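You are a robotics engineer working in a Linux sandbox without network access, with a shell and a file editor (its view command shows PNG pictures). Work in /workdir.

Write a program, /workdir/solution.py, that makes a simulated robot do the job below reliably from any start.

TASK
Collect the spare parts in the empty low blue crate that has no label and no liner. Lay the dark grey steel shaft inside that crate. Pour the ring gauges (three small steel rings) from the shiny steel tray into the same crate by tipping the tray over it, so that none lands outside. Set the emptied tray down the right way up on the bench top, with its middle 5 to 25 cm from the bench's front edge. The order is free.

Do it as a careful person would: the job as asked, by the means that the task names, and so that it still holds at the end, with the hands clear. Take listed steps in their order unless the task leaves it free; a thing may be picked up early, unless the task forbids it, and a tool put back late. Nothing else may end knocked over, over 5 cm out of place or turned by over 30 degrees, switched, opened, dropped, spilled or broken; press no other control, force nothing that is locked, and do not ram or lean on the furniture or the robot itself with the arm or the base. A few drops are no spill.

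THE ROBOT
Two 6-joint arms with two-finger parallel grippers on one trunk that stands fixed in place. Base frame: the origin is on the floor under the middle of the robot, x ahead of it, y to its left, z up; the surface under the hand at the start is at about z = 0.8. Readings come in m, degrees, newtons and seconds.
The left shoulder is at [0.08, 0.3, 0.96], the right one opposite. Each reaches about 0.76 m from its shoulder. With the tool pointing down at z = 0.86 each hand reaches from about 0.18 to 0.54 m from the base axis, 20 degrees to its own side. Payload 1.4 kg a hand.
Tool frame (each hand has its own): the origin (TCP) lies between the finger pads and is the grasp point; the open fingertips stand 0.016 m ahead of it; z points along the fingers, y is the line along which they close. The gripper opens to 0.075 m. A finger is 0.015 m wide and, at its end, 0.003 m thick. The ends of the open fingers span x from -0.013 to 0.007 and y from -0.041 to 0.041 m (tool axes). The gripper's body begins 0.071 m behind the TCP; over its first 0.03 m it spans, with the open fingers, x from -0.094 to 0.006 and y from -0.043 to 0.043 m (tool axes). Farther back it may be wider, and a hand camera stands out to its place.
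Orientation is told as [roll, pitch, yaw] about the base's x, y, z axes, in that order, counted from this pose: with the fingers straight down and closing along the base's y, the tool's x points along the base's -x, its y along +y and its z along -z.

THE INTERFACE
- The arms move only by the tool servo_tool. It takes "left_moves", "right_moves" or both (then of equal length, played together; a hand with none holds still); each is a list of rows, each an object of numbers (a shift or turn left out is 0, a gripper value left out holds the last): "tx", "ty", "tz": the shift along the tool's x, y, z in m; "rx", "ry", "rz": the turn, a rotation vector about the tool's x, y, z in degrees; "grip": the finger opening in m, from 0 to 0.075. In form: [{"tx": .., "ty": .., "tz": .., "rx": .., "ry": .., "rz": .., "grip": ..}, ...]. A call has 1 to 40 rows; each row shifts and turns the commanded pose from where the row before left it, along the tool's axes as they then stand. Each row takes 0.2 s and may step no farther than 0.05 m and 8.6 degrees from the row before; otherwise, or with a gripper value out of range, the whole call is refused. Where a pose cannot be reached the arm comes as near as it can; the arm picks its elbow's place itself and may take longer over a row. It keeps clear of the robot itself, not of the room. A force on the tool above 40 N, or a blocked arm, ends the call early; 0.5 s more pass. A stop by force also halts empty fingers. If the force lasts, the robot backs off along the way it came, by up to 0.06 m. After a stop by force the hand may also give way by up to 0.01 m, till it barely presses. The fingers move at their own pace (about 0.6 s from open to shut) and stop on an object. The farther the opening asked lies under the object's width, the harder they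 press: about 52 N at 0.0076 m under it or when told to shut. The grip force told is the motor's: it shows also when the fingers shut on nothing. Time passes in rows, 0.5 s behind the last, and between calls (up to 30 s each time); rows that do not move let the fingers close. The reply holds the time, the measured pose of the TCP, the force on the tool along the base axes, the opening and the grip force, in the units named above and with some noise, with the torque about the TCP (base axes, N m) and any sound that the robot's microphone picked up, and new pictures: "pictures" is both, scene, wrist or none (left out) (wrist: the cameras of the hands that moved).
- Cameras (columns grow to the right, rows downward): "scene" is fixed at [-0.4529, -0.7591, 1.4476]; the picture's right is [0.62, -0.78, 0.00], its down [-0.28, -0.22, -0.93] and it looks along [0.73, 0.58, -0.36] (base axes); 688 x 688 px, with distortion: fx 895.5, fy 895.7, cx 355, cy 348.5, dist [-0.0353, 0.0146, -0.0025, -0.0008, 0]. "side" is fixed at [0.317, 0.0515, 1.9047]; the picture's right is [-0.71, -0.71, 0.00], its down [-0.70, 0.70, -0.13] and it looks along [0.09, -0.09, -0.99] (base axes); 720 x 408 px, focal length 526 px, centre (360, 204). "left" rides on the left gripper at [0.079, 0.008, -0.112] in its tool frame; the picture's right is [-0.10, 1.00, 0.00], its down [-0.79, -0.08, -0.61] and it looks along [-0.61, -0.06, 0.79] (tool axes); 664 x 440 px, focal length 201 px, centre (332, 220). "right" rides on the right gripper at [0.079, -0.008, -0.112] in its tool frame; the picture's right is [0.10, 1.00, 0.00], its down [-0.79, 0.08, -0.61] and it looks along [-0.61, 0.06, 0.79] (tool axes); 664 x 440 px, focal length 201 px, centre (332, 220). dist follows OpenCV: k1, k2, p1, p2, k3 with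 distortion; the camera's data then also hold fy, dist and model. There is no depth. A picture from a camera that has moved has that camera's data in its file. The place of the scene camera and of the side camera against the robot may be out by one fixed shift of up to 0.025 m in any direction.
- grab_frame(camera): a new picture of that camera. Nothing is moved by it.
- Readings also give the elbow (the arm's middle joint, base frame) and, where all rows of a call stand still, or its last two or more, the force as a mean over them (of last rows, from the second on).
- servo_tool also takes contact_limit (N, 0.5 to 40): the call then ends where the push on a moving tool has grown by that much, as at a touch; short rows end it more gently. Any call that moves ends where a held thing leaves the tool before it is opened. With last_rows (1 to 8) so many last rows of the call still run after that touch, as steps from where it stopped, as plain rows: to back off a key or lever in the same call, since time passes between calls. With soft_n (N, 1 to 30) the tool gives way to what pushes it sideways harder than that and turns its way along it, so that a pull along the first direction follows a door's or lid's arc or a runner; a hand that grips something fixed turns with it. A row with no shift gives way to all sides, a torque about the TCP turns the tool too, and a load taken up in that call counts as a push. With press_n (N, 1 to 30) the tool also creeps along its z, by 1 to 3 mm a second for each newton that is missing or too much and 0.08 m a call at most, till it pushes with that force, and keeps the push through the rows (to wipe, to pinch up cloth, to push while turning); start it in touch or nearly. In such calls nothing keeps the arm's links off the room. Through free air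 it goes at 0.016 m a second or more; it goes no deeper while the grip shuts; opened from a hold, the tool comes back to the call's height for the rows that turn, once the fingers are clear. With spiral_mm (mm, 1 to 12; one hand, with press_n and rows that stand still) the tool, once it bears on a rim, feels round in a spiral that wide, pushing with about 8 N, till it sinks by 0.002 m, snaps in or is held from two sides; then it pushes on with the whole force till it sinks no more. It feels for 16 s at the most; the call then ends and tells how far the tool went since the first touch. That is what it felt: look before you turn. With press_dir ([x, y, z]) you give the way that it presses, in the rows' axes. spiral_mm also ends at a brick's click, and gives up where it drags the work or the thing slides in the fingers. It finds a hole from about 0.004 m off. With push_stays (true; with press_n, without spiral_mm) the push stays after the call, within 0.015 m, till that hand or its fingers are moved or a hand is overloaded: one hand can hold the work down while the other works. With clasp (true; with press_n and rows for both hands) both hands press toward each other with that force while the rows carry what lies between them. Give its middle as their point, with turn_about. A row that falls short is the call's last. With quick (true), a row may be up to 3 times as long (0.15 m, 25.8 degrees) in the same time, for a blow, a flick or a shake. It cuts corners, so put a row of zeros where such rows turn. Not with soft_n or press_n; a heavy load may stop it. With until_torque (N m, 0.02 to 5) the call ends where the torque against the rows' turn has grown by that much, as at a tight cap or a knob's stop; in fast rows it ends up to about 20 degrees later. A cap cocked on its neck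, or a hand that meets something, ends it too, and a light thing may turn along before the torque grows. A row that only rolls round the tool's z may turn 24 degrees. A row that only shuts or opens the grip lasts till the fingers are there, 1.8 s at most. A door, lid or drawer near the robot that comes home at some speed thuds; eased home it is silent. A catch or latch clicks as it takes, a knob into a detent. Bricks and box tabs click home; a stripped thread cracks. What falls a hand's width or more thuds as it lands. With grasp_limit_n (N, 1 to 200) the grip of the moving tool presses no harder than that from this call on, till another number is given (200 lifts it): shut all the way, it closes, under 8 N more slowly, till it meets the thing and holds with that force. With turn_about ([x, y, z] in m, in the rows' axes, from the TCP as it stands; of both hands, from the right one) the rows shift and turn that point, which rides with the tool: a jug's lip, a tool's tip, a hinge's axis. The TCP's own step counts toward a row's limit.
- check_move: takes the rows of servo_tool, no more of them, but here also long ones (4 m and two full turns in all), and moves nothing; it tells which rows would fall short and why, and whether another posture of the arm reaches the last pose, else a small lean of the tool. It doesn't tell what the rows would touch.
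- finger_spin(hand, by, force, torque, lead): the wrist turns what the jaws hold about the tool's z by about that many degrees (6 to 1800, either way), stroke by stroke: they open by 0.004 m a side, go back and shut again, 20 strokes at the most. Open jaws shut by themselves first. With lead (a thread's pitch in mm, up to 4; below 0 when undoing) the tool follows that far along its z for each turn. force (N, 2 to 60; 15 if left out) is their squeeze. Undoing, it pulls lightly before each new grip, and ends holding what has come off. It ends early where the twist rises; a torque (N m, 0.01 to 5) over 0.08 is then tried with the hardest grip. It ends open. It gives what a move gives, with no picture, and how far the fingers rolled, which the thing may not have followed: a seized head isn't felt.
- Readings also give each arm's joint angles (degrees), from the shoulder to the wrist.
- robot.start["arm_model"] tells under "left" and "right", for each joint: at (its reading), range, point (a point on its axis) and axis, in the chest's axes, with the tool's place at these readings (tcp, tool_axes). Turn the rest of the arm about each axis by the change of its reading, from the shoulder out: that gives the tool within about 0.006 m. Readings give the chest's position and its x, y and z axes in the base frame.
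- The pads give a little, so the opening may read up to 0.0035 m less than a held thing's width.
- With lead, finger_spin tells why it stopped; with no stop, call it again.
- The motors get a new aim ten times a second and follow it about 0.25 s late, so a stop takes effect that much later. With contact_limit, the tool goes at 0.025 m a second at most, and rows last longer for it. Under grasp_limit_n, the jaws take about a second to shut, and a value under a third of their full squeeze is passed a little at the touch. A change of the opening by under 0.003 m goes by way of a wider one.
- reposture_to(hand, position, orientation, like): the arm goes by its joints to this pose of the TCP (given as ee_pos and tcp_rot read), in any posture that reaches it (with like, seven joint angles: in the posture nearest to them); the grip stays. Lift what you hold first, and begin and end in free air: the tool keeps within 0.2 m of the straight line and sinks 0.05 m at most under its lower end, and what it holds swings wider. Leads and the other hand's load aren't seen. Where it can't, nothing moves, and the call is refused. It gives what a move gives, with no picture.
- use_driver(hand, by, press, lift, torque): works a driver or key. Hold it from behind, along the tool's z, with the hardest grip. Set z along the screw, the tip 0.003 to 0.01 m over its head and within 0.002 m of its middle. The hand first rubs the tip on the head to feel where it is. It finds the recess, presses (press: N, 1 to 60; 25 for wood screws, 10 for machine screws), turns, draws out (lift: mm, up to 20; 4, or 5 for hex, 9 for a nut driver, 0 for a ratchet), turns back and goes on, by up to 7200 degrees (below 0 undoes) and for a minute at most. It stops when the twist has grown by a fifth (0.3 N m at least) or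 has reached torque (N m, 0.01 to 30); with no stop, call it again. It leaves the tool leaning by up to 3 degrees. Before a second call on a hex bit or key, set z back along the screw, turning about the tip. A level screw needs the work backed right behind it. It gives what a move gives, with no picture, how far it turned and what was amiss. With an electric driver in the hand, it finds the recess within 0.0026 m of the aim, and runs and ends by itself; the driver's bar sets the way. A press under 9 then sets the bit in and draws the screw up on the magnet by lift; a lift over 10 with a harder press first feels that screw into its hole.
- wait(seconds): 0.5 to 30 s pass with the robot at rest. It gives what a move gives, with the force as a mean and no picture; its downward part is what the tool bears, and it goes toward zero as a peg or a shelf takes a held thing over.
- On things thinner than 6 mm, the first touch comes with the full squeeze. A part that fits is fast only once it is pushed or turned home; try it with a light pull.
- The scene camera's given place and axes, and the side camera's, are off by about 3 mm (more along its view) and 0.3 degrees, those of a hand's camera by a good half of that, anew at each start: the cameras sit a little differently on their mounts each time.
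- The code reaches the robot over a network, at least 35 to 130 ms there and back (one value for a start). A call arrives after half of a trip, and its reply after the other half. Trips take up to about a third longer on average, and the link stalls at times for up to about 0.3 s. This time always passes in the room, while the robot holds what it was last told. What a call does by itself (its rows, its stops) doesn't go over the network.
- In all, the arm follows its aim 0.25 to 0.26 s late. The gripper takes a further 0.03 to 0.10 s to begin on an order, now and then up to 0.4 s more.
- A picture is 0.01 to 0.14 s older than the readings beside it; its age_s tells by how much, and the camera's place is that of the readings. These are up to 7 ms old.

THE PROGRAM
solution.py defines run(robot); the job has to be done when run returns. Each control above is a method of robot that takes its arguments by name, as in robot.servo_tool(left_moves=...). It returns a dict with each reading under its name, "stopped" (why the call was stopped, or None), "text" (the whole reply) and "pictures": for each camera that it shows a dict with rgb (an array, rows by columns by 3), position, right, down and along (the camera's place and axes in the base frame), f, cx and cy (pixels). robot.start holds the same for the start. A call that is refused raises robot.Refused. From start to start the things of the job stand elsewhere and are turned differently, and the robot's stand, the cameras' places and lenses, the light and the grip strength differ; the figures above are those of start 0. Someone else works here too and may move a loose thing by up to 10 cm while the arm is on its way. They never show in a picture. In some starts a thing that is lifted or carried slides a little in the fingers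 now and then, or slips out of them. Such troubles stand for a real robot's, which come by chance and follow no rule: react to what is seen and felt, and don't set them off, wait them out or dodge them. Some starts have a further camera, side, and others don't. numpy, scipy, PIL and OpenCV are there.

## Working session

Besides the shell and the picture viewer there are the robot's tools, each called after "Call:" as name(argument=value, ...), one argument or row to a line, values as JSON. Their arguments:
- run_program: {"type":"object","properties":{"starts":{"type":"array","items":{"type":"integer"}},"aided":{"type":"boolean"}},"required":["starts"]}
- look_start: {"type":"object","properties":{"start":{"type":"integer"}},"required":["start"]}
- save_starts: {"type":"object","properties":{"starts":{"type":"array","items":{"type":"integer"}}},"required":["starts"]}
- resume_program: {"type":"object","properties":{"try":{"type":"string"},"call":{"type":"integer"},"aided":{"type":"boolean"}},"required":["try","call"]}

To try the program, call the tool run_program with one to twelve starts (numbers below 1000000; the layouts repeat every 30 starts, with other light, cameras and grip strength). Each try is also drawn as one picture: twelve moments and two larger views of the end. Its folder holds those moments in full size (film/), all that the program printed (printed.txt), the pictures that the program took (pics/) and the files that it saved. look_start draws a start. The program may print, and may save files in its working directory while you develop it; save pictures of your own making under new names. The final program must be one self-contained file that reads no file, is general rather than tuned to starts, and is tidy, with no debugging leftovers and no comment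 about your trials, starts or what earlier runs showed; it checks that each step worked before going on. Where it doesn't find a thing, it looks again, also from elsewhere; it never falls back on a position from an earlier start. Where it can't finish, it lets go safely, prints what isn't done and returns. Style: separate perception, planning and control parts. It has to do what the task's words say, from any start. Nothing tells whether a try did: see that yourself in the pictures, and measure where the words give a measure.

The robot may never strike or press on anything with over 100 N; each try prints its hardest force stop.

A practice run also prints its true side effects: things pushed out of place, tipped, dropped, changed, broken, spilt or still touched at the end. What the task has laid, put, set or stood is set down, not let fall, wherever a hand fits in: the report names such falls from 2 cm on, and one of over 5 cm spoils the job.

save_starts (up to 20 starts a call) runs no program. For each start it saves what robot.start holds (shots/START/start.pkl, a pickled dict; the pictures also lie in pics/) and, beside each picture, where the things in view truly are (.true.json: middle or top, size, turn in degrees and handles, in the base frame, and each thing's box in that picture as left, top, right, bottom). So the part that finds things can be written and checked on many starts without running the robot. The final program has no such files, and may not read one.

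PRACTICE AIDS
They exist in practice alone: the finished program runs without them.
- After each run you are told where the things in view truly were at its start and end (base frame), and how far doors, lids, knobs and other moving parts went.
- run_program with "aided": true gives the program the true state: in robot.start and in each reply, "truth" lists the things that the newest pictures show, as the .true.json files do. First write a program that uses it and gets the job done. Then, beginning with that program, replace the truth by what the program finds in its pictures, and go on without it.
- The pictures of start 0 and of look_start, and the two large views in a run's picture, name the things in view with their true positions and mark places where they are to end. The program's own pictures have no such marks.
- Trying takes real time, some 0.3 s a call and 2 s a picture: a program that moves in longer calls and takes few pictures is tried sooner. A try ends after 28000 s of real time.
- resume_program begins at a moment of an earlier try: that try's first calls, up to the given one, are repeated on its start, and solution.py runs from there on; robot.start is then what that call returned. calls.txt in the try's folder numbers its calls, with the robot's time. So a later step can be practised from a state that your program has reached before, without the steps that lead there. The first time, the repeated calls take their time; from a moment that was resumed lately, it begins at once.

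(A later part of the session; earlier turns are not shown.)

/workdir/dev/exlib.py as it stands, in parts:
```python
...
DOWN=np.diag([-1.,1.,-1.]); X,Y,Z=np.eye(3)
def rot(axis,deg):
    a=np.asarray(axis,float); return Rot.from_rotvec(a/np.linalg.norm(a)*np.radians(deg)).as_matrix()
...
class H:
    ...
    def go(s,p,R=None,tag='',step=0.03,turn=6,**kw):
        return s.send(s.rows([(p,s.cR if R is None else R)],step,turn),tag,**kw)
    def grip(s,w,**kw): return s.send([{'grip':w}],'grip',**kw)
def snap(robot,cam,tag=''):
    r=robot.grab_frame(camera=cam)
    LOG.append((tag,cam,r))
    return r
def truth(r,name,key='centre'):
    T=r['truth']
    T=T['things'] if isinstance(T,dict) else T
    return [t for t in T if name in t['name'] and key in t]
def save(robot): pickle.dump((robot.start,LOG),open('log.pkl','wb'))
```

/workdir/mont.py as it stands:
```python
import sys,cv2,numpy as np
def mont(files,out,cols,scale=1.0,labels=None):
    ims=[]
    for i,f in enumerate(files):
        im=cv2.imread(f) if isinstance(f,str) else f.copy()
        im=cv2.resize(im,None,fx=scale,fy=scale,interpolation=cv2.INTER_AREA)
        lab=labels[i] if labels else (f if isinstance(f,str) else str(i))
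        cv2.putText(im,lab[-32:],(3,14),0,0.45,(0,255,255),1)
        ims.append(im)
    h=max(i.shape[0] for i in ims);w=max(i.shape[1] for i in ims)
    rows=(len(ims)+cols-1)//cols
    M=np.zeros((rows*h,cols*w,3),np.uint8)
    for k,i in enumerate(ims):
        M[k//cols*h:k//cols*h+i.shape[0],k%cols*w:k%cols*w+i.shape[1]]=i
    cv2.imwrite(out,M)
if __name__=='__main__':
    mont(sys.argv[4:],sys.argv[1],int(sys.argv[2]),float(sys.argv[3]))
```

```bash
cd /workdir; head -22 runs/004_start1/printed.txt | cut -c1-260; tail -32 runs/004_start1/calls.txt | head -20; python3 mont.py v/a.png 4 0.6 $(ls runs/004_start1/film/*.png)
```

```text
up         t=15.3 right p [ 0.4325 -0.3744  0.9547] err mm [ 2.5 -4.4 -5.3] deg [-0.6  0.3 -0.1] F [0.8, -0.1, -0.8] T [-0.09, -0.03, 0.01] op 0.0 44.6 q [-10, 35, 0, 64, 81, 91, -10] 
over       t=16.2 right p [ 0.4334 -0.3674  0.9564] err mm [ -26.6 -267.4  -23.6] deg [ -5.6  14.2 -38.9] F [3.3, -1.1, 0.9] T [0.02, 0.04, -0.02] op 0.0 43.9 q [-9, 35, 0, 64, 81, 90, -10] stopped in row 2 (right hand): the held thing left the tool; the comma
       ['stopped in row 2 (right hand): the held thing left the tool; the commanded pose is now the measured one']
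         steel wash tray [0.45, -0.371, 0.822] yaw -2.0 tilt 0 [0.8, 0.845]
         12 mm GO ring gauge [0.359, -0.323, 0.809] yaw -92.0 tilt 0 [0.804, 0.814]
         6 mm GO ring gauge [0.449, -0.326, 0.809] yaw -92.0 tilt 0 [0.804, 0.814]
         5 mm GO ring gauge [0.403, -0.325, 0.809] yaw -92.0 tilt 0 [0.804, 0.814]
t30        t=18.9 right p [ 0.5495 -0.335   0.9362] err mm [  22.1 -339.4  -51.2] deg [ -5.6  13.8 -39.3] F [7.1, -1.1, 2.6] T [0.03, 0.07, 0.04] op 0.0 44.5 q [-4, 50, 0, 43, 72, 89, -4] 
         steel wash tray [0.45, -0.371, 0.822] yaw -2.0 tilt 0 [0.8, 0.845]
         12 mm GO ring gauge [0.359, -0.323, 0.809] yaw -92.0 tilt 0 [0.804, 0.814]
         6 mm GO ring gauge [0.449, -0.326, 0.809] yaw -92.0 tilt 0 [0.804, 0.814]
         5 mm GO ring gauge [0.403, -0.325, 0.809] yaw -92.0 tilt 0 [0.804, 0.814]
t45        t=20.6 right p [ 0.5768 -0.3307  0.939 ] err mm [  34.1 -352.7  -69.4] deg [ -6.3  15.4 -39.4] F [4.5, -0.9, 0.4] T [-0.05, 0.05, 0.0] op 0.0 44.2 q [-4, 40, 0, 62, 49, 89, -4] 
         steel wash tray [0.45, -0.371, 0.822] yaw -2.0 tilt 0 [0.8, 0.845]
         12 mm GO ring gauge [0.359, -0.323, 0.809] yaw -92.0 tilt 0 [0.804, 0.814]
         6 mm GO ring gauge [0.449, -0.326, 0.809] yaw -92.0 tilt 0 [0.804, 0.814]
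         5 mm GO ring gauge [0.403, -0.325, 0.809] yaw -92.0 tilt 0 [0.804, 0.814]
t60        t=22.5 right p [ 0.6257 -0.3242  0.9527] err mm [  53.3 -379.2  -80.7] deg [ -6.   15.2 -39.5] F [2.4, -0.9, -0.6] T [-0.03, 0.01, 0.03] op 0.0 45.2 q [-3, 37, 0, 70, 29, 88, -2] 
         steel wash tray [0.45, -0.371, 0.822] yaw -2.0 tilt 0 [0.8, 0.845]
         12 mm GO ring gauge [0.359, -0.323, 0.809] yaw -92.0 tilt 0 [0.804, 0.814]
         6 mm GO ring gauge [0.449, -0.326, 0.809] yaw -92.0 tilt 0 [0.804, 0.814]
         5 mm GO ring gauge [0.403, -0.325, 0.809] yaw -92.0 tilt 0 [0.804, 0.814]
12 10.7 s grab_frame
13 10.8 s grab_frame
14 13.5 s servo_tool
15 13.6 s grab_frame
16 15.3 s servo_tool
17 16.2 s servo_tool
18 16.3 s grab_frame
19 18.9 s servo_tool
20 19.0 s grab_frame
21 20.6 s servo_tool
22 20.7 s grab_frame
23 22.5 s servo_tool
24 22.6 s grab_frame
25 22.7 s grab_frame
26 24.7 s servo_tool
27 24.9 s grab_frame
28 26.3 s servo_tool
29 26.4 s grab_frame
30 27.4 s servo_tool
31 27.6 s grab_frame
```

View /workdir/runs/004_start1/film.png

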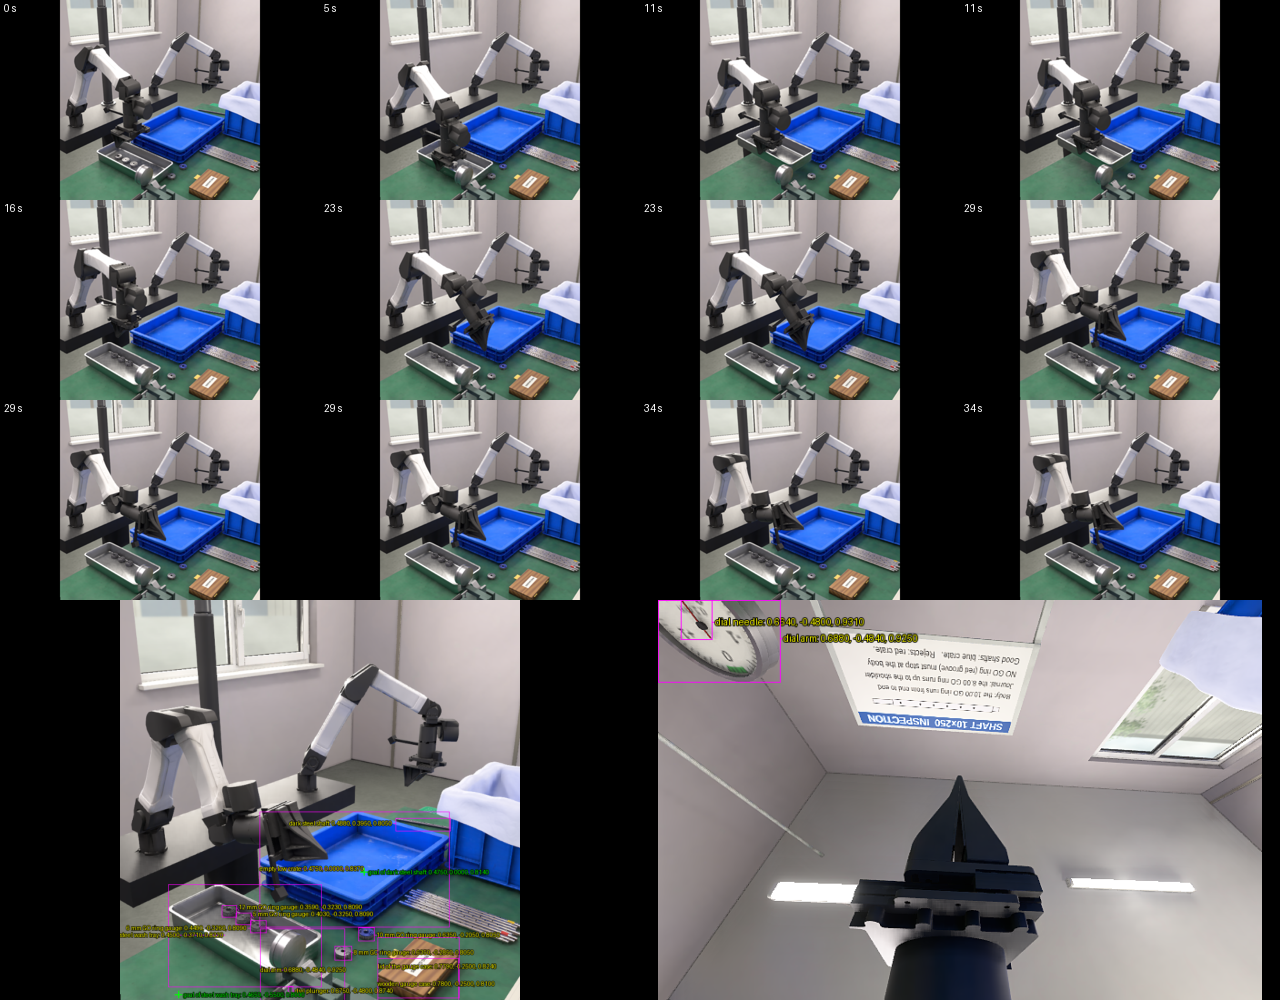

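```bash
cd /workdir/dev; cat > e3.py <<'E'
def tr(robot,tag,cam='side'):
    r=snap(robot,cam,tag)
    print('        ',*[f"{t['name'][:5]} {t.get('centre')} y{t.get('yaw')} t{t.get('tilt')} |" for t in r['truth'] if ('tray' in t['name'] or t['name'][:2] in('12','5 ','6 '))])
def pose(phi,az,t,L,g,gp=0):
    d=rot(Z,phi)@X; sx=np.sign(round(d[0],3)); sy=np.sign(round(d[1],3))
    lip=np.array([sx*.147 if sx else -0.046,sy*.06,.045])
    Rt=rot(np.cross(Z,rot(Z,az)@X),t)@rot(Z,az-phi)
    return np.array(L)+Rt@(g-lip),Rt@rot(Y,-gp)@DOWN
def run(robot):
    R=H(robot,'right')
    t=truth(robot.start,'tray')[0];c=np.array(t['centre'])
    cr=np.array(truth(robot.start,'low crate')[0]['centre']);cr[2]=0
    g=np.array([c[0]-0.015,c[1]-0.062,0.817])
    R.go([0.40,-0.3,0.91],DOWN,'up')
    R.grip(0.04)
    R.go(g+[0,0,0.06],DOWN,'pre')
    R.go(g,DOWN,'down',step=0.01)
    R.grip(0.0)
    tr(robot,'gripped','right')
    R.go(g+[0,0,0.07],DOWN,'lift',step=0.01)
    tr(robot,'lift1','right')
    R.go(g+[-.02,0,0.135],DOWN,'lift',step=0.01)
    tr(robot,'lift2','right')
    g=np.array([-.012,-.062,.024])
    p,Q=pose(180,-140,15,[.47,.05,.9],g)
    R.go([.46,cr[1]-.10,.98],Q,'over',step=.015,turn=3)
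    tr(robot,'over','right')
    for t,L in((30,[.39,-.03,.93]),(45,[.42,0,.92]),(60,[.47,.05,.92]),(80,[.5,.08,.92]),(90,[.52,.1,.92]),(95,[.52,.1,.92]),(100,[.52,.1,.92]),(105,[.52,.1,.92]),(110,[.52,.1,.92]),(115,[.53,.11,.93]),(120,[.54,.12,.96])):
        if R.last['right_opening']<0.001: break
        p,Q=pose(180,-140,t,np.array(L)+cr-[.475,0,0],g)
        R.go(p,Q,f't{t}',step=.015,turn=3)
        tr(robot,f't{t}','side')
        if t in(60,100,120): tr(robot,f't{t}','right')
    save(robot)
E
cat exlib.py e3.py > ../solution.py
```

```text
(no output)
```

Call:
run_program(
  starts=[0,4,7],
  aided=true,
)

```text
start 0: the program ran to its end; ended at 33 s after 37 calls; force stops 0; side effects: wash tray tipped; wash tray is still touched; picture: runs/005_start0/film.png
truly, at the start (base frame, m): dark steel shaft middle [0.445, 0.324, 0.805], turned -1.0 degrees; empty low crate top [0.475, 0.05, 0.814], turned 0.0 degrees; steel wash tray middle [0.47, -0.27, 0.822], turned 0.0 degrees; empty low crate middle [0.475, 0.05, 0.837], turned 0.0 degrees; 12 mm GO ring gauge middle [0.378, -0.27, 0.809], turned -90.0 degrees; 6 mm GO ring gauge middle [0.47, -0.27, 0.809], turned -90.0 degrees; 5 mm GO ring gauge middle [0.424, -0.27, 0.809], turned -90.0 degrees; front of the inspection bench top [0.465, -0.5, 0.8], turned -90.0 degrees; 8 mm GO ring gauge middle [0.635, -0.235, 0.805], turned -103.0 degrees; left bench drawer middle [0.493, 0.23, 0.652], slid to 0.0 (shut 0.0, open 0.34); 10 mm GO ring gauge middle [0.635, -0.155, 0.805], turned -78.0 degrees; dial needle middle [0.664, -0.43, 0.931], turned to -0.1 degrees (shut 0.0, open 576.0); dial plunger middle [0.675, -0.43, 0.874], slid to -0.0 (shut 0.0, open 0.008); dial arm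 middle [0.688, -0.434, 0.925], turned to -0.0 degrees (shut 0.0, open 100.0); steel shaft middle [0.716, 0.351, 0.819], turned -90.0 degrees; steel shaft middle [0.726, 0.351, 0.819], turned -90.0 degrees
truly, at the end (base frame, m): dark steel shaft middle [0.445, 0.324, 0.805], turned -1.0 degrees; empty low crate top [0.475, 0.05, 0.814], turned 0.0 degrees; steel wash tray middle [0.472, 0.078, 1.025], turned -148.0 degrees; empty low crate middle [0.475, 0.05, 0.837], turned 0.0 degrees; 12 mm GO ring gauge middle [0.491, 0.105, 0.896], turned -53.0 degrees; 6 mm GO ring gauge middle [0.469, 0.132, 0.896], turned -173.0 degrees; 5 mm GO ring gauge middle [0.527, 0.06, 0.897], turned 137.0 degrees; front of the inspection bench top [0.465, -0.5, 0.8], turned -90.0 degrees; left bench drawer middle [0.493, 0.23, 0.652], slid to 0.0 (shut 0.0, open 0.34); 10 mm GO ring gauge middle [0.635, -0.155, 0.805], turned -78.0 degrees; steel shaft middle [0.747, 0.025, 0.805], turned 180.0 degrees; steel shaft middle [0.747, 0.056, 0.805], turned -180.0 degrees; steel shaft middle [0.748, 0.046, 0.805], turned -180.0 degrees; steel shaft middle [0.751, -0.006, 0.805], turned -180.0 degrees; yellow-marked steel shaft middle [0.757, 0.065, 0.805], turned 180.0 degrees; steel shaft middle [0.759, 0.004, 0.805], turned -180.0 degrees
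truly, parts that move: left bench drawer slides from 0 (shut) to 340 (open) mm: 0 at the start, 0 to 0 on the way, 0 at the end; dial needle turns from 0 (shut) to 576 (open) degrees: -0.1 at the start, -0.1 to -0.1 on the way, -0.1 at the end; dial plunger slides from 0 (shut) to 8 (open) mm: -0 at the start, -0 to -0 on the way, -0 at the end; dial arm turns from 0 (shut) to 100 (open) degrees: -0 at the start, -0 to -0 on the way, -0 at the end; lid of the gauge case turns from 0 (shut) to 105 (open) degrees: -0 at the start, -0 to -0 on the way, -0 at the end
ght p [0.525  0.0347 0.9809] err mm [-41.9 -73.7 -75.4] deg [-14.   14.7  -0.6] F [7.0, 4.2, -4.8] T [-0.41, -0.11, -0.08] op 0.0028 51.4 q [35, 24, 0, 106, -25, 86, -3] 
         steel [0.49, 0.087, 0.982] y45.0 t73 | 12 mm [0.466, 0.076, 0.851] y-47.0 t73 | 6 mm  [0.444, 0.104, 0.851] y57.0 t73 | 5 mm  [0.476, 0.078, 0.881] y-47.0 t73 |
t100       t=27.2 right p [0.516  0.0304 0.9823] err mm [-41.7 -70.3 -74.3] deg [-13.9  15.   -0.7] F [7.8, 5.7, -6.3] T [-0.38, -0.15, -0.01] op 0.0028 51.7 q [35, 23, 0, 113, -36, 86, -2] 
         steel [0.481, 0.081, 0.984] y46.0 t78 | 12 mm [0.465, 0.078, 0.852] y-48.0 t78 | 6 mm  [0.444, 0.106, 0.852] y62.0 t78 | 5 mm  [0.473, 0.079, 0.883] y-48.0 t78 |
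         steel [0.481, 0.081, 0.984] y46.0 t78 | 12 mm [0.465, 0.078, 0.852] y-48.0 t78 | 6 mm  [0.444, 0.106, 0.852] y62.0 t78 | 5 mm  [0.473, 0.079, 0.883] y-48.0 t78 |
t105       t=28.6 right p [0.5083 0.0247 0.983 ] err mm [-40.3 -68.4 -72.8] deg [-14.1  15.   -0.6] F [5.3, 3.0, -6.6] T [-0.37, -0.08, 0.03] op 0.0028 51.8 q [35, 22, 0, 119, -46, 85, -2] 
         steel [0.471, 0.076, 0.986] y52.0 t83 | 12 mm [0.465, 0.081, 0.854] y-49.0 t83 | 6 mm  [0.443, 0.108, 0.853] y77.0 t83 | 5 mm  [0.501, 0.036, 0.856] y122.0 t83 |
t110       t=29.9 right p [0.4998 0.0195 0.9875] err mm [-39.8 -66.  -66.5] deg [-13.9  15.3  -0.3] F [4.2, 3.5, -6.1] T [-0.36, -0.07, -0.01] op 0.0028 51.7 q [34, 22, 0, 124, -56, 85, -1] 
         steel [0.462, 0.071, 0.991] y69.0 t88 | 12 mm [0.463, 0.084, 0.859] y-50.0 t88 | 6 mm  [0.441, 0.11, 0.859] y107.0 t88 | 5 mm  [0.499, 0.039, 0.86] y127.0 t88 |
t115       t=31.1 right p [0.5031 0.0227 1.0029] err mm [-37.6 -65.4 -58.3] deg [-13.2  14.4  -0.4] F [-0.5, -0.8, -3.0] T [-0.33, -0.19, -0.04] op 0.0028 51.9 q [34, 24, 0, 125, -64, 85, 0] 
         steel [0.464, 0.074, 1.007] y-156.0 t94 | 12 mm [0.477, 0.095, 0.877] y-52.0 t94 | 6 mm  [0.455, 0.122, 0.877] y169.0 t94 | 5 mm  [0.513, 0.05, 0.878] y133.0 t94 |
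t120       t=32.3 right p [0.5094 0.0289 1.0204] err mm [-32.7 -61.9 -67. ] deg [-13.9  15.3  -0.6] F [-3.7, -3.4, -3.8] T [-0.34, -0.06, 0.02] op 0.0028 51.9 q [35, 25, 0, 123, -67, 85, 0] 
         steel [0.472, 0.078, 1.025] y-148.0 t98 | 12 mm [0.489, 0.107, 0.897] y-55.0 t98 | 6 mm  [0.469, 0.132, 0.896] y-173.0 t98 | 5 mm  [0.527, 0.06, 0.897] y137.0 t98 |
         steel [0.472, 0.078, 1.025] y-148.0 t98 | 12 mm [0.491, 0.106, 0.896] y-53.0 t98 | 6 mm  [0.469, 0.132, 0.896] y-173.0 t98 | 5 mm  [0.527, 0.06, 0.897] y137.0 t98 |

start 4: the program ran to its end; ended at 32 s after 37 calls; force stops 0; side effects: wash tray tipped; wash tray is still touched; picture: runs/005_start4/film.png
truly, at the start (base frame, m): dark steel shaft middle [0.462, 0.292, 0.805], turned -170.0 degrees; empty low crate top [0.475, 0.0, 0.814], turned 0.0 degrees; steel wash tray middle [0.47, -0.32, 0.822], turned 0.0 degrees; empty low crate middle [0.475, 0.0, 0.837], turned 0.0 degrees; 12 mm GO ring gauge middle [0.378, -0.32, 0.809], turned -90.0 degrees; 6 mm GO ring gauge middle [0.47, -0.32, 0.809], turned -90.0 degrees; 5 mm GO ring gauge middle [0.424, -0.32, 0.809], turned -90.0 degrees; front of the inspection bench top [0.465, -0.55, 0.8], turned -90.0 degrees; 8 mm GO ring gauge middle [0.635, -0.285, 0.805], turned -103.0 degrees; 10 mm GO ring gauge middle [0.635, -0.205, 0.805], turned -78.0 degrees; dial needle middle [0.664, -0.48, 0.931], turned to -0.1 degrees (shut 0.0, open 576.0); dial plunger middle [0.675, -0.48, 0.874], slid to -0.0 (shut 0.0, open 0.008); dial arm middle [0.688, -0.484, 0.925], turned to -0.0 degrees (shut 0.0, open 100.0); lid of the gauge case middle [0.779, -0.25, 0.824], turned to -0.0 degrees (shut 0.0, open 105.0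); wooden gauge case middle [0.78, -0.25, 0.81], turned -90.0 degrees; steel shaft middle [0.751, -0.056, 0.805], turned -180.0 degrees
truly, at the end (base frame, m): dark steel shaft middle [0.462, 0.292, 0.805], turned -170.0 degrees; empty low crate top [0.475, 0.0, 0.814], turned 0.0 degrees; steel wash tray middle [0.511, 0.09, 1.031], turned -138.0 degrees; empty low crate middle [0.475, 0.0, 0.837], turned 0.0 degrees; 6 mm GO ring gauge middle [0.518, 0.083, 0.844], turned 162.0 degrees; 5 mm GO ring gauge middle [0.468, 0.07, 0.819], turned 66.0 degrees; front of the inspection bench top [0.465, -0.55, 0.8], turned -90.0 degrees; steel shaft middle [0.747, 0.006, 0.805], turned -180.0 degrees; steel shaft middle [0.748, -0.004, 0.805], turned -180.0 degrees; steel shaft middle [0.747, -0.025, 0.805], turned 180.0 degrees; yellow-marked steel shaft middle [0.757, 0.015, 0.805], turned 180.0 degrees; steel shaft middle [0.762, -0.014, 0.805], turned -180.0 degrees; steel shaft middle [0.751, -0.056, 0.805], turned -180.0 degrees; red-marked steel shaft middle [0.762, -0.035, 0.805], turned -180.0 degrees; steel shaft middle [0.759, -0.046, 0.805], turned -180.0 degrees; 10 mm GO ring gauge middle [0.635, -0.205, 0.805], turned -78.0 degrees
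truly, parts that move: dial needle turns from 0 (shut) to 576 (open) degrees: -0.1 at the start, -0.1 to -0.1 on the way, -0.1 at the end; dial plunger slides from 0 (shut) to 8 (open) mm: -0 at the start, -0 to -0 on the way, -0 at the end; dial arm turns from 0 (shut) to 100 (open) degrees: -0 at the start, -0 to -0 on the way, -0 at the end; lid of the gauge case turns from 0 (shut) to 105 (open) degrees: -0 at the start, -0 to -0 on the way, -0 at the end; sliding jaw of the caliper slides from 0 (shut) to 130 (open) mm: 20 at the start, 20 to 20 on the way, 20 at the end
 0.881] y-42.0 t77 |
t95        t=26.3 right p [0.5614 0.0471 0.9823] err mm [ -5.5 -11.3 -74. ] deg [-8.6  8.9 -0.7] F [8.1, 5.4, -6.3] T [-0.42, -0.11, -0.1] op 0.003 52.1 q [33, 32, 0, 102, -37, 84, -2] 
         steel [0.529, 0.1, 0.974] y41.0 t81 | 12 mm [0.518, 0.101, 0.843] y-51.0 t81 | 6 mm  [0.501, 0.135, 0.888] y-45.0 t81 | 5 mm  [0.515, 0.113, 0.871] y-45.0 t81 |
t100       t=27.4 right p [0.553  0.0425 0.9839] err mm [ -4.7  -8.2 -72.7] deg [-8.2  8.5 -0.5] F [2.7, 2.8, -6.5] T [-0.4, -0.15, -0.09] op 0.003 52.0 q [33, 32, 0, 108, -48, 84, -1] 
         steel [0.52, 0.096, 0.977] y43.0 t86 | 12 mm [0.518, 0.106, 0.845] y-52.0 t86 | 6 mm  [0.498, 0.137, 0.891] y-49.0 t86 | 5 mm  [0.513, 0.116, 0.874] y-49.0 t86 |
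         steel [0.52, 0.096, 0.977] y43.0 t86 | 12 mm [0.518, 0.106, 0.845] y-52.0 t86 | 6 mm  [0.498, 0.137, 0.891] y-49.0 t86 | 5 mm  [0.513, 0.116, 0.874] y-49.0 t86 |
t105       t=28.9 right p [0.5454 0.0379 0.9898] err mm [ -3.2  -5.2 -66. ] deg [-8.   8.4 -0.7] F [4.3, 3.2, -4.9] T [-0.43, -0.11, -0.04] op 0.003 52.3 q [33, 32, 0, 113, -58, 84, 0] 
         steel [0.512, 0.091, 0.984] y-140.0 t92 | 12 mm [0.52, 0.109, 0.853] y-53.0 t92 | 6 mm  [0.497, 0.137, 0.9] y-54.0 t92 | 5 mm  [0.513, 0.118, 0.882] y-54.0 t92 |
t110       t=30.0 right p [0.5373 0.0317 1.0028] err mm [ -2.3  -3.8 -51.2] deg [-6.9  7.2 -0.8] F [2.5, 3.2, -3.6] T [-0.35, 0.0, -0.08] op 0.003 52.0 q [33, 32, 0, 117, -69, 84, 0] 
         steel [0.504, 0.085, 0.998] y-139.0 t98 | 12 mm [0.548, 0.062, 0.868] y2.0 t98 | 6 mm  [0.502, 0.127, 0.87] y-61.0 t98 | 5 mm  [0.468, 0.07, 0.819] y66.0 t0 |
t115       t=31.1 right p [0.5381 0.0331 1.0064] err mm [ -2.6  -5.  -54.8] deg [-6.9  7.6 -0.6] F [-6.8, -3.4, -0.2] T [-0.28, 0.01, -0.08] op 0.003 52.2 q [33, 35, 0, 117, -77, 84, 1] 
         steel [0.505, 0.086, 1.003] y-138.0 t103 | 12 mm [0.555, 0.069, 0.874] y-3.0 t103 | 6 mm  [0.537, 0.095, 0.875] y114.0 t103 | 5 mm  [0.468, 0.07, 0.819] y66.0 t0 |
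t120       t=32.2 right p [0.5434 0.0385 1.0343] err mm [  1.3  -2.3 -53.1] deg [-6.9  7.7 -0.4] F [-2.1, -0.5, -4.1] T [-0.24, -0.1, -0.04] op 0.003 51.8 q [33, 36, 0, 114, -79, 84, 2] 
         steel [0.511, 0.09, 1.031] y-138.0 t108 | 12 mm [0.563, 0.077, 0.902] y-1.0 t108 | 6 mm  [0.544, 0.102, 0.904] y97.0 t125 | 5 mm  [0.468, 0.07, 0.819] y66.0 t0 |
         steel [0.511, 0.09, 1.031] y-138.0 t108 | 12 mm [0.557, 0.072, 0.9] y-1.0 t108 | 6 mm  [0.528, 0.09, 0.88] y114.0 t102 | 5 mm  [0.468, 0.07, 0.819] y66.0 t0 |

start 7: the program ran to its end; ended at 30 s after 37 calls; force stops 0; side effects: wash tray tipped; wash tray is still touched; picture: runs/005_start7/film.png
truly, at the start (base frame, m): dark steel shaft middle [0.474, 0.358, 0.805], turned 17.0 degrees; empty low crate top [0.475, 0.0, 0.814], turned 0.0 degrees; steel wash tray middle [0.47, -0.32, 0.822], turned 0.0 degrees; empty low crate middle [0.475, 0.0, 0.837], turned 0.0 degrees; 12 mm GO ring gauge middle [0.378, -0.32, 0.809], turned -90.0 degrees; 6 mm GO ring gauge middle [0.47, -0.32, 0.809], turned -90.0 degrees; 5 mm GO ring gauge middle [0.424, -0.32, 0.809], turned -90.0 degrees; front of the inspection bench top [0.465, -0.55, 0.8], turned -90.0 degrees; 8 mm GO ring gauge middle [0.635, -0.285, 0.805], turned -103.0 degrees; 10 mm GO ring gauge middle [0.635, -0.205, 0.805], turned -78.0 degrees; left bench drawer middle [0.493, 0.18, 0.652], slid to 0.0 (shut 0.0, open 0.34); dial plunger middle [0.675, -0.48, 0.874], slid to -0.0 (shut 0.0, open 0.008); steel shaft middle [0.726, 0.301, 0.819], turned -90.0 degrees; steel shaft middle [0.737, 0.299, 0.819], turned -90.0 degrees; dial arm middle [0.688, -0.484, 0.925], turned to -0.0 degrees (shut 0.0, open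 100.0); lid of the gauge case middle [0.779, -0.25, 0.824], turned to -0.0 degrees (shut 0.0, open 105.0)
truly, at the end (base frame, m): dark steel shaft middle [0.474, 0.358, 0.805], turned 17.0 degrees; empty low crate top [0.475, 0.0, 0.814], turned 0.0 degrees; steel wash tray middle [0.499, 0.083, 1.033], turned -141.0 degrees; empty low crate middle [0.475, 0.0, 0.837], turned 0.0 degrees; 12 mm GO ring gauge middle [0.549, 0.102, 0.911], turned -35.0 degrees; 6 mm GO ring gauge middle [0.529, 0.126, 0.911], turned -34.0 degrees; 5 mm GO ring gauge middle [0.509, 0.15, 0.91], turned -66.0 degrees; front of the inspection bench top [0.465, -0.55, 0.8], turned -90.0 degrees; left bench drawer middle [0.493, 0.18, 0.652], slid to 0.0 (shut 0.0, open 0.34); steel shaft middle [0.747, 0.006, 0.805], turned -180.0 degrees; steel shaft middle [0.748, -0.004, 0.805], turned -180.0 degrees; steel shaft middle [0.747, -0.025, 0.805], turned 180.0 degrees; yellow-marked steel shaft middle [0.757, 0.015, 0.805], turned 180.0 degrees; steel shaft middle [0.762, -0.014, 0.805], turned -180.0 degrees; steel shaft middle [0.751, -0.056, 0.805], turned -180.0 degrees; red-marked steel shaft middle [0.762, -0.035, 0.805], turned -180.0 degrees
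truly, parts that move: left bench drawer slides from 0 (shut) to 340 (open) mm: 0 at the start, 0 to 0 on the way, 0 at the end; dial plunger slides from 0 (shut) to 8 (open) mm: -0 at the start, -0 to -0 on the way, -0 at the end; dial arm turns from 0 (shut) to 100 (open) degrees: -0 at the start, -0 to -0 on the way, -0 at the end; lid of the gauge case turns from 0 (shut) to 105 (open) degrees: -0 at the start, -0 to -0 on the way, -0 at the end; dial needle turns from 0 (shut) to 576 (open) degrees: -0.1 at the start, -0.1 to -0.1 on the way, -0.1 at the end
=25.0 right p [0.5607 0.0453 0.9847] err mm [ -6.2 -13.1 -71.6] deg [-8.   8.6 -0.6] F [5.0, 4.4, -4.5] T [-0.4, -0.07, -0.09] op 0.0027 50.0 q [33, 32, 0, 103, -38, 84, -1] 
         steel [0.521, 0.094, 0.991] y42.0 t82 | 12 mm [0.528, 0.077, 0.859] y-59.0 t82 | 6 mm  [0.508, 0.101, 0.859] y-59.0 t82 | 5 mm  [0.488, 0.126, 0.859] y-43.0 t82 |
t100       t=26.0 right p [0.5526 0.0409 0.9855] err mm [ -5.1  -9.8 -71.1] deg [-8.2  9.  -0.3] F [6.7, 4.1, -7.5] T [-0.4, -0.07, -0.05] op 0.0027 50.1 q [33, 31, 0, 108, -47, 83, -1] 
         steel [0.511, 0.09, 0.991] y43.0 t86 | 12 mm [0.526, 0.079, 0.859] y-54.0 t86 | 6 mm  [0.506, 0.104, 0.859] y-54.0 t86 | 5 mm  [0.485, 0.128, 0.859] y-47.0 t86 |
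         steel [0.511, 0.09, 0.991] y43.0 t86 | 12 mm [0.526, 0.079, 0.859] y-54.0 t86 | 6 mm  [0.506, 0.104, 0.859] y-54.0 t86 | 5 mm  [0.485, 0.128, 0.859] y-47.0 t86 |
t105       t=27.1 right p [0.5456 0.0353 0.9932] err mm [ -3.   -7.8 -62.6] deg [-7.7  8.3 -0.5] F [3.8, 2.0, -4.9] T [-0.36, -0.17, -0.07] op 0.0027 50.0 q [33, 31, 0, 113, -58, 83, 0] 
         steel [0.503, 0.083, 1.0] y-148.0 t92 | 12 mm [0.528, 0.081, 0.869] y-48.0 t92 | 6 mm  [0.508, 0.106, 0.869] y-48.0 t92 | 5 mm  [0.488, 0.13, 0.869] y-53.0 t92 |
t110       t=28.1 right p [0.5368 0.0298 1.005 ] err mm [ -2.8  -5.7 -49. ] deg [-7.   7.3 -0.5] F [0.8, 0.8, -0.9] T [-0.37, -0.07, -0.07] op 0.0027 49.8 q [33, 32, 0, 117, -69, 83, 0] 
         steel [0.493, 0.077, 1.013] y-143.0 t99 | 12 mm [0.53, 0.085, 0.885] y-42.0 t99 | 6 mm  [0.509, 0.109, 0.884] y-42.0 t99 | 5 mm  [0.489, 0.134, 0.884] y-59.0 t99 |
t115       t=29.1 right p [0.538  0.0317 1.0012] err mm [ -2.7  -6.4 -60. ] deg [-8.   8.6 -0.5] F [-3.1, -2.4, -2.5] T [-0.4, -0.13, -0.07] op 0.0027 49.7 q [33, 35, 0, 117, -75, 83, 1] 
         steel [0.494, 0.078, 1.008] y-142.0 t102 | 12 mm [0.536, 0.09, 0.882] y-39.0 t102 | 6 mm  [0.516, 0.115, 0.882] y-39.0 t102 | 5 mm  [0.495, 0.139, 0.882] y-62.0 t102 |
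t120       t=30.1 right p [0.5441 0.0371 1.0265] err mm [  2.   -3.7 -60.9] deg [-8.1  8.7 -0.4] F [-3.5, -2.1, -3.9] T [-0.37, -0.13, -0.02] op 0.0027 50.2 q [33, 36, 0, 114, -78, 83, 2] 
         steel [0.499, 0.083, 1.033] y-141.0 t107 | 12 mm [0.549, 0.102, 0.911] y-35.0 t107 | 6 mm  [0.529, 0.126, 0.911] y-34.0 t107 | 5 mm  [0.509, 0.15, 0.91] y-66.0 t107 |
         steel [0.499, 0.083, 1.033] y-141.0 t107 | 12 mm [0.549, 0.102, 0.911] y-35.0 t107 | 6 mm  [0.529, 0.126, 0.911] y-34.0 t107 | 5 mm  [0.509, 0.15, 0.91] y-66.0 t107 |
```

```bash
cd /workdir; cut -c1-330 runs/005_start0/printed.txt | head -24;  echo; cut -c1-250 runs/005_start7/printed.txt | head -20; python3 mont.py v/a.png 3 0.9 $(ls runs/005_start7/pics/*_right.png | tail -3) $(ls runs/005_start7/pics/*_side.png | tail -3) $(ls runs/005_start7/film/*.png | tail -3)
```

```text
up         t=0.9 right p [ 0.3973 -0.3004  0.905 ] err mm [-2.7 -0.4 -5. ] deg [0.1 1.1 0.1] F [-0.8, -0.7, -3.3] T [0.04, -0.09, 0.03] op 0.0748 0.1 q [0, 27, 0, 89, 66, 90, 0] 
grip       t=1.9 right p [ 0.3978 -0.3001  0.9073] err mm [-2.2 -0.1 -2.7] deg [0.2 0.8 0.1] F [-0.5, -0.2, -1.4] T [-0.03, -0.03, 0.0] op 0.04 0.2 q [0, 26, 0, 89, 66, 90, 0] 
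pre        t=3.2 right p [ 0.4546 -0.3302  0.8795] err mm [-0.4  1.8  2.5] deg [ 0.1 -0.3  0. ] F [-3.3, 0.3, -2.0] T [0.02, -0.06, -0.02] op 0.04 0.1 q [-4, 40, 0, 73, 66, 90, -4] 
down       t=5.3 right p [ 0.4576 -0.3306  0.823 ] err mm [2.6 1.4 6. ] deg [ 0.1 -0.6  0. ] F [1.2, -0.1, 1.2] T [0.0, 0.06, -0.01] op 0.04 0.1 q [-4, 44, 0, 80, 56, 90, -4] 
grip       t=6.5 right p [ 0.4581 -0.332   0.822 ] err mm [ 3.1 -0.   5. ] deg [ 0.1 -0.8  0.1] F [-0.5, 0.8, 2.0] T [0.3, 0.04, -0.02] op 0.0028 51.5 q [-4, 44, 0, 80, 55, 90, -4] 
         steel [0.47, -0.268, 0.822] y0.0 t0 | 12 mm [0.378, -0.268, 0.809] y-90.0 t0 | 6 mm  [0.47, -0.267, 0.809] y-90.0 t0 | 5 mm  [0.424, -0.268, 0.809] y-90.0 t0 |
lift       t=8.7 right p [ 0.4536 -0.3347  0.8666] err mm [ -1.4  -2.7 -20.4] deg [-0.7  1.6  0.1] F [1.3, -0.4, -7.2] T [-0.23, -0.07, 0.05] op 0.0028 52.1 q [-4, 42, 0, 73, 66, 91, -4] 
         steel [0.466, -0.271, 0.862] y0.0 t3 | 12 mm [0.374, -0.272, 0.852] y-90.0 t3 | 6 mm  [0.466, -0.272, 0.849] y-90.0 t3 | 5 mm  [0.42, -0.272, 0.851] y-90.0 t3 |
lift       t=10.9 right p [ 0.4368 -0.3342  0.9326] err mm [  1.8  -2.2 -19.4] deg [-0.8  1.6  0. ] F [0.5, 0.7, -6.7] T [-0.25, -0.03, -0.03] op 0.0028 51.4 q [-4, 36, 0, 68, 78, 91, -4] 
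         steel [0.45, -0.27, 0.928] y0.0 t3 | 12 mm [0.358, -0.271, 0.918] y-90.0 t3 | 6 mm  [0.45, -0.271, 0.915] y-90.0 t3 | 5 mm  [0.404, -0.271, 0.917] y-90.0 t3 |
over       t=15.5 right p [ 0.4612 -0.0557  0.969 ] err mm [  1.2  -5.7 -11. ] deg [-2.   0.6 -0.6] F [8.7, 3.2, 0.4] T [-0.18, -0.14, -0.07] op 0.0028 51.7 q [32, 48, 0, 38, 80, 89, -8] 
         steel [0.432, -0.002, 0.964] y39.0 t13 | 12 mm [0.365, -0.057, 0.931] y-51.0 t13 | 6 mm  [0.435, 0.0, 0.951] y-51.0 t13 | 5 mm  [0.4, -0.029, 0.941] y-51.0 t13 |
t30        t=17.1 right p [ 0.4825 -0.0239  0.9657] err mm [-45.  -78.3 -13.6] deg [-8.7  8.6 -0.3] F [0.3, 0.0, -3.1] T [-0.17, -0.2, 0.07] op 0.0028 52.2 q [34, 60, 0, 17, 86, 89, -6] 
       ['right hand out of reach, approached as far as the arm can: row 4 (row 4: joint 4 at its end (1 is at the shoulder); short by 0.016 m and 1.0 degrees)']
         steel [0.452, 0.029, 0.961] y40.0 t17 | 12 mm [0.388, -0.025, 0.921] y-51.0 t17 | 6 mm  [0.455, 0.032, 0.948] y-51.0 t17 | 5 mm  [0.422, 0.003, 0.934] y-51.0 t17 |
t45        t=18.9 right p [ 0.4926 -0.0078  0.9719] err mm [-51.8 -81.2 -28.7] deg [-10.2  10.9  -0.1] F [11.0, 5.8, 2.5] T [-0.25, 0.09, 0.06] op 0.0028 52.3 q [34, 40, 0, 54, 56, 88, -6] 
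         steel [0.462, 0.045, 0.969] y40.0 t29 | 12 mm [0.372, -0.017, 0.894] y-37.0 t29 | 6 mm  [0.351, 0.01, 0.893] y44.0 t29 | 5 mm  [0.396, -0.004, 0.909] y-37.0 t29 |
t60        t=20.8 right p [0.5286 0.0273 0.978 ] err mm [-46.9 -80.3 -48.4] deg [-11.4  11.7  -0.4] F [1.6, -0.3, -4.8] T [-0.22, -0.31, 0.03] op 0.0028 52.0 q [34, 39, 0, 61, 36, 87, -5] 
         steel [0.497, 0.08, 0.976] y41.0 t43 | 12 mm [0.424, 0.031, 0.877] y-40.0 t43 | 6 mm  [0.403, 0.058, 0.876] y46.0 t43 | 5 mm  [0.445, 0.041, 0.898] y-40.0 t43 |
         steel [0.497, 0.08, 0.976] y41.0 t43 | 12 mm [0.424, 0.031, 0.877] y-40.0 t43 | 6 mm  [0.403, 0.058, 0.876] y46.0 t43 | 5 mm  [0.445, 0.041, 0.898] y-40.0 t43 |
t80        t=23.2 right p [0.5292 0.033  0.9816] err mm [-44.5 -77.9 -67.7] deg [-13.   13.9  -1. ] F [7.4, 4.2, -3.5] T [-0.37, -0.17, 0.01] op 0.0028 51.6 q [35, 27, 0, 90, 2, 87, -3] 
         steel [0.497, 0.085, 0.981] y42.0 t60 | 12 mm [0.449, 0.057, 0.861] y-44.0 t60 | 6 mm  [0.428, 0.084, 0.86] y48.0 t60 | 5 mm  [0.464, 0.063, 0.887] y-44.0 t60 |
t90        t=24.8 right p [0.5322 0.0393 0.9792] err mm [-43.7 -76.7 -75.8] deg [-13.7  14.8  -0.8] F [8.5, 4.6, -5.0] T [-0.42, -0.12, -0.01] op 0.0028 52.0 q [35, 26, 0, 99, -15, 86, -3] 
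         steel [0.499, 0.091, 0.979] y43.0 t68 | 12 mm [0.466, 0.074, 0.852] y-46.0 t68 | 6 mm  [0.445, 0.102, 0.851] y52.0 t68 | 5 mm  [0.478, 0.078, 0.881] y-46.0 t68 |

up         t=0.9 right p [ 0.3958 -0.3011  0.904 ] err mm [-4.2 -1.1 -6. ] deg [-0.   1.1  0.1] F [-0.5, -0.1, -3.2] T [0.02, -0.03, 0.01] op 0.0748 0.1 q [0, 26, 0, 89, 65, 90, 0] 
grip       t=1.8 right p [ 0.3958 -0.3008  0.9046] err mm [-4.2 -0.8 -5.4] deg [0.1 1.  0.1] F [0.1, 0.3, -2.4] T [-0.03, -0.04, 0.02] op 0.0399 0.1 q [0, 26, 0, 89, 65, 90, 0] 
pre        t=3.2 right p [ 0.4543 -0.3818  0.8788] err mm [-0.7  0.2  1.8] deg [-0.2 -0.4  0.1] F [-8.6, 2.2, -1.8] T [-0.02, -0.06, -0.08] op 0.0399 0.1 q [-10, 41, 0, 71, 67, 90, -11] 
down       t=5.1 right p [ 0.4577 -0.3822  0.8224] err mm [ 2.7 -0.2  5.4] deg [-0.2 -0.7  0.1] F [0.7, 0.3, 1.0] T [-0.01, 0.04, -0.01] op 0.0399 0.1 q [-10, 45, 0, 78, 56, 90, -11] 
grip       t=6.2 right p [ 0.4564 -0.3827  0.8207] err mm [ 1.4 -0.7  3.7] deg [-0.4 -0.5  0.8] F [-0.1, -0.9, 2.6] T [0.15, -0.09, 0.14] op 0.0027 49.7 q [-10, 45, 0, 78, 56, 90, -11] 
         steel [0.47, -0.319, 0.822] y0.0 t0 | 12 mm [0.378, -0.318, 0.809] y-90.0 t0 | 6 mm  [0.47, -0.318, 0.809] y-90.0 t0 | 5 mm  [0.424, -0.318, 0.809] y-90.0 t0 |
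lift       t=8.2 right p [ 0.4539 -0.3839  0.8663] err mm [ -1.1  -1.9 -20.7] deg [-0.5  1.4  0.2] F [1.2, 0.4, -6.9] T [-0.25, -0.03, -0.01] op 0.0027 50.0 q [-11, 44, 0, 70, 67, 91, -11] 
         steel [0.47, -0.32, 0.864] y-1.0 t2 | 12 mm [0.378, -0.319, 0.854] y-91.0 t2 | 6 mm  [0.47, -0.32, 0.851] y-91.0 t2 | 5 mm  [0.424, -0.319, 0.852] y-91.0 t2 |
lift       t=10.2 right p [ 0.4361 -0.3836  0.9319] err mm [  1.1  -1.6 -20.1] deg [-0.5  1.5 -0.1] F [0.8, 0.6, -6.9] T [-0.24, -0.07, -0.04] op 0.0027 50.3 q [-11, 38, 0, 65, 78, 91, -11] 
         steel [0.453, -0.319, 0.93] y-1.0 t2 | 12 mm [0.361, -0.317, 0.919] y-91.0 t2 | 6 mm  [0.452, -0.319, 0.917] y-91.0 t2 | 5 mm  [0.406, -0.318, 0.918] y-91.0 t2 |
over       t=14.7 right p [ 0.46   -0.1067  0.9696] err mm [ -0.   -6.7 -10.4] deg [-2.   0.8 -0.6] F [-9.6, -4.8, -8.4] T [-0.23, -0.23, 0.03] op 0.0027 50.2 q [26, 38, 0, 55, 74, 88, -13] 
         steel [0.432, -0.051, 0.97] y38.0 t12 | 12 mm [0.364, -0.105, 0.938] y-52.0 t12 | 6 mm  [0.434, -0.049, 0.957] y-52.0 t12 | 5 mm  [0.399, -0.077, 0.947] y-52.0 t12 |
t30        t=17.1 right p [ 0.5228 -0.009   0.9639] err mm [ -4.7 -13.4 -15.4] deg [-3.2  1.6 -0.2] F [0.2, -0.7, -3.5] T [-0.16, -0.35, 0.0] op 0.0027 50.4 q [32, 61, 0, 17, 75, 88, -8] 
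       ["right hand out of reach, approached as far as the arm can: row 9 (row 9: the arm can't take that pose from this posture; short by 0.009 m and 1.0 degrees)"]
         steel [0.493, 0.045, 0.965] y40.0 t26 | 12 mm [0.404, -0.024, 0.896] y-52.0 t26 | 6 mm  [0.407, 0.007, 0.906] y-64.0 t26 | 5 mm  [0.377, 0.009, 0.895] y-7.0 t26 |
t45        t=18.7 right p [0.5355 0.005  0.9618] err mm [ -8.9 -18.4 -38.8] deg [-5.7  4.6 -0.4] F [12.6, 7.1, -1.0] T [-0.32, -0.21, 0.0] op 0.0027 49.9 q [32, 44, 0, 54, 45, 86, -7] 
         steel [0.504, 0.058, 0.964] y40.0 t37 | 12 mm [0.427, -0.001, 0.875] y-52.0 t37 | 6 mm  [0.428, 0.028, 0.888] y-63.0 t37 | 5 mm  [0.401, 0.031, 0.873] y-10.0 t37 |
t60        t=20.4 right p [0.5645 0.0365 0.9779] err mm [-11.  -21.1 -48.5] deg [-6.6  5.6 -0.8] F [13.1, 6.3, -1.5] T [-0.34, -0.21, 0.02] op 0.0027 49.8 q [33, 41, 0, 62, 26, 86, -5] 
         steel [0.532, 0.088, 0.981] y40.0 t50 | 12 mm [0.473, 0.044, 0.872] y-52.0 t50 | 6 mm  [0.471, 0.07, 0.889] y-63.0 t50 | 5 mm  [0.447, 0.076, 0.87] y-17.0 t50 |
         steel [0.532, 0.088, 0.981] y40.0 t50 | 12 mm [0.473, 0.044, 0.872] y-52.0 t50 | 6 mm  [0.471, 0.07, 0.889] y-63.0 t50 | 5 mm  [0.447, 0.076, 0.87] y-17.0 t50 |
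```

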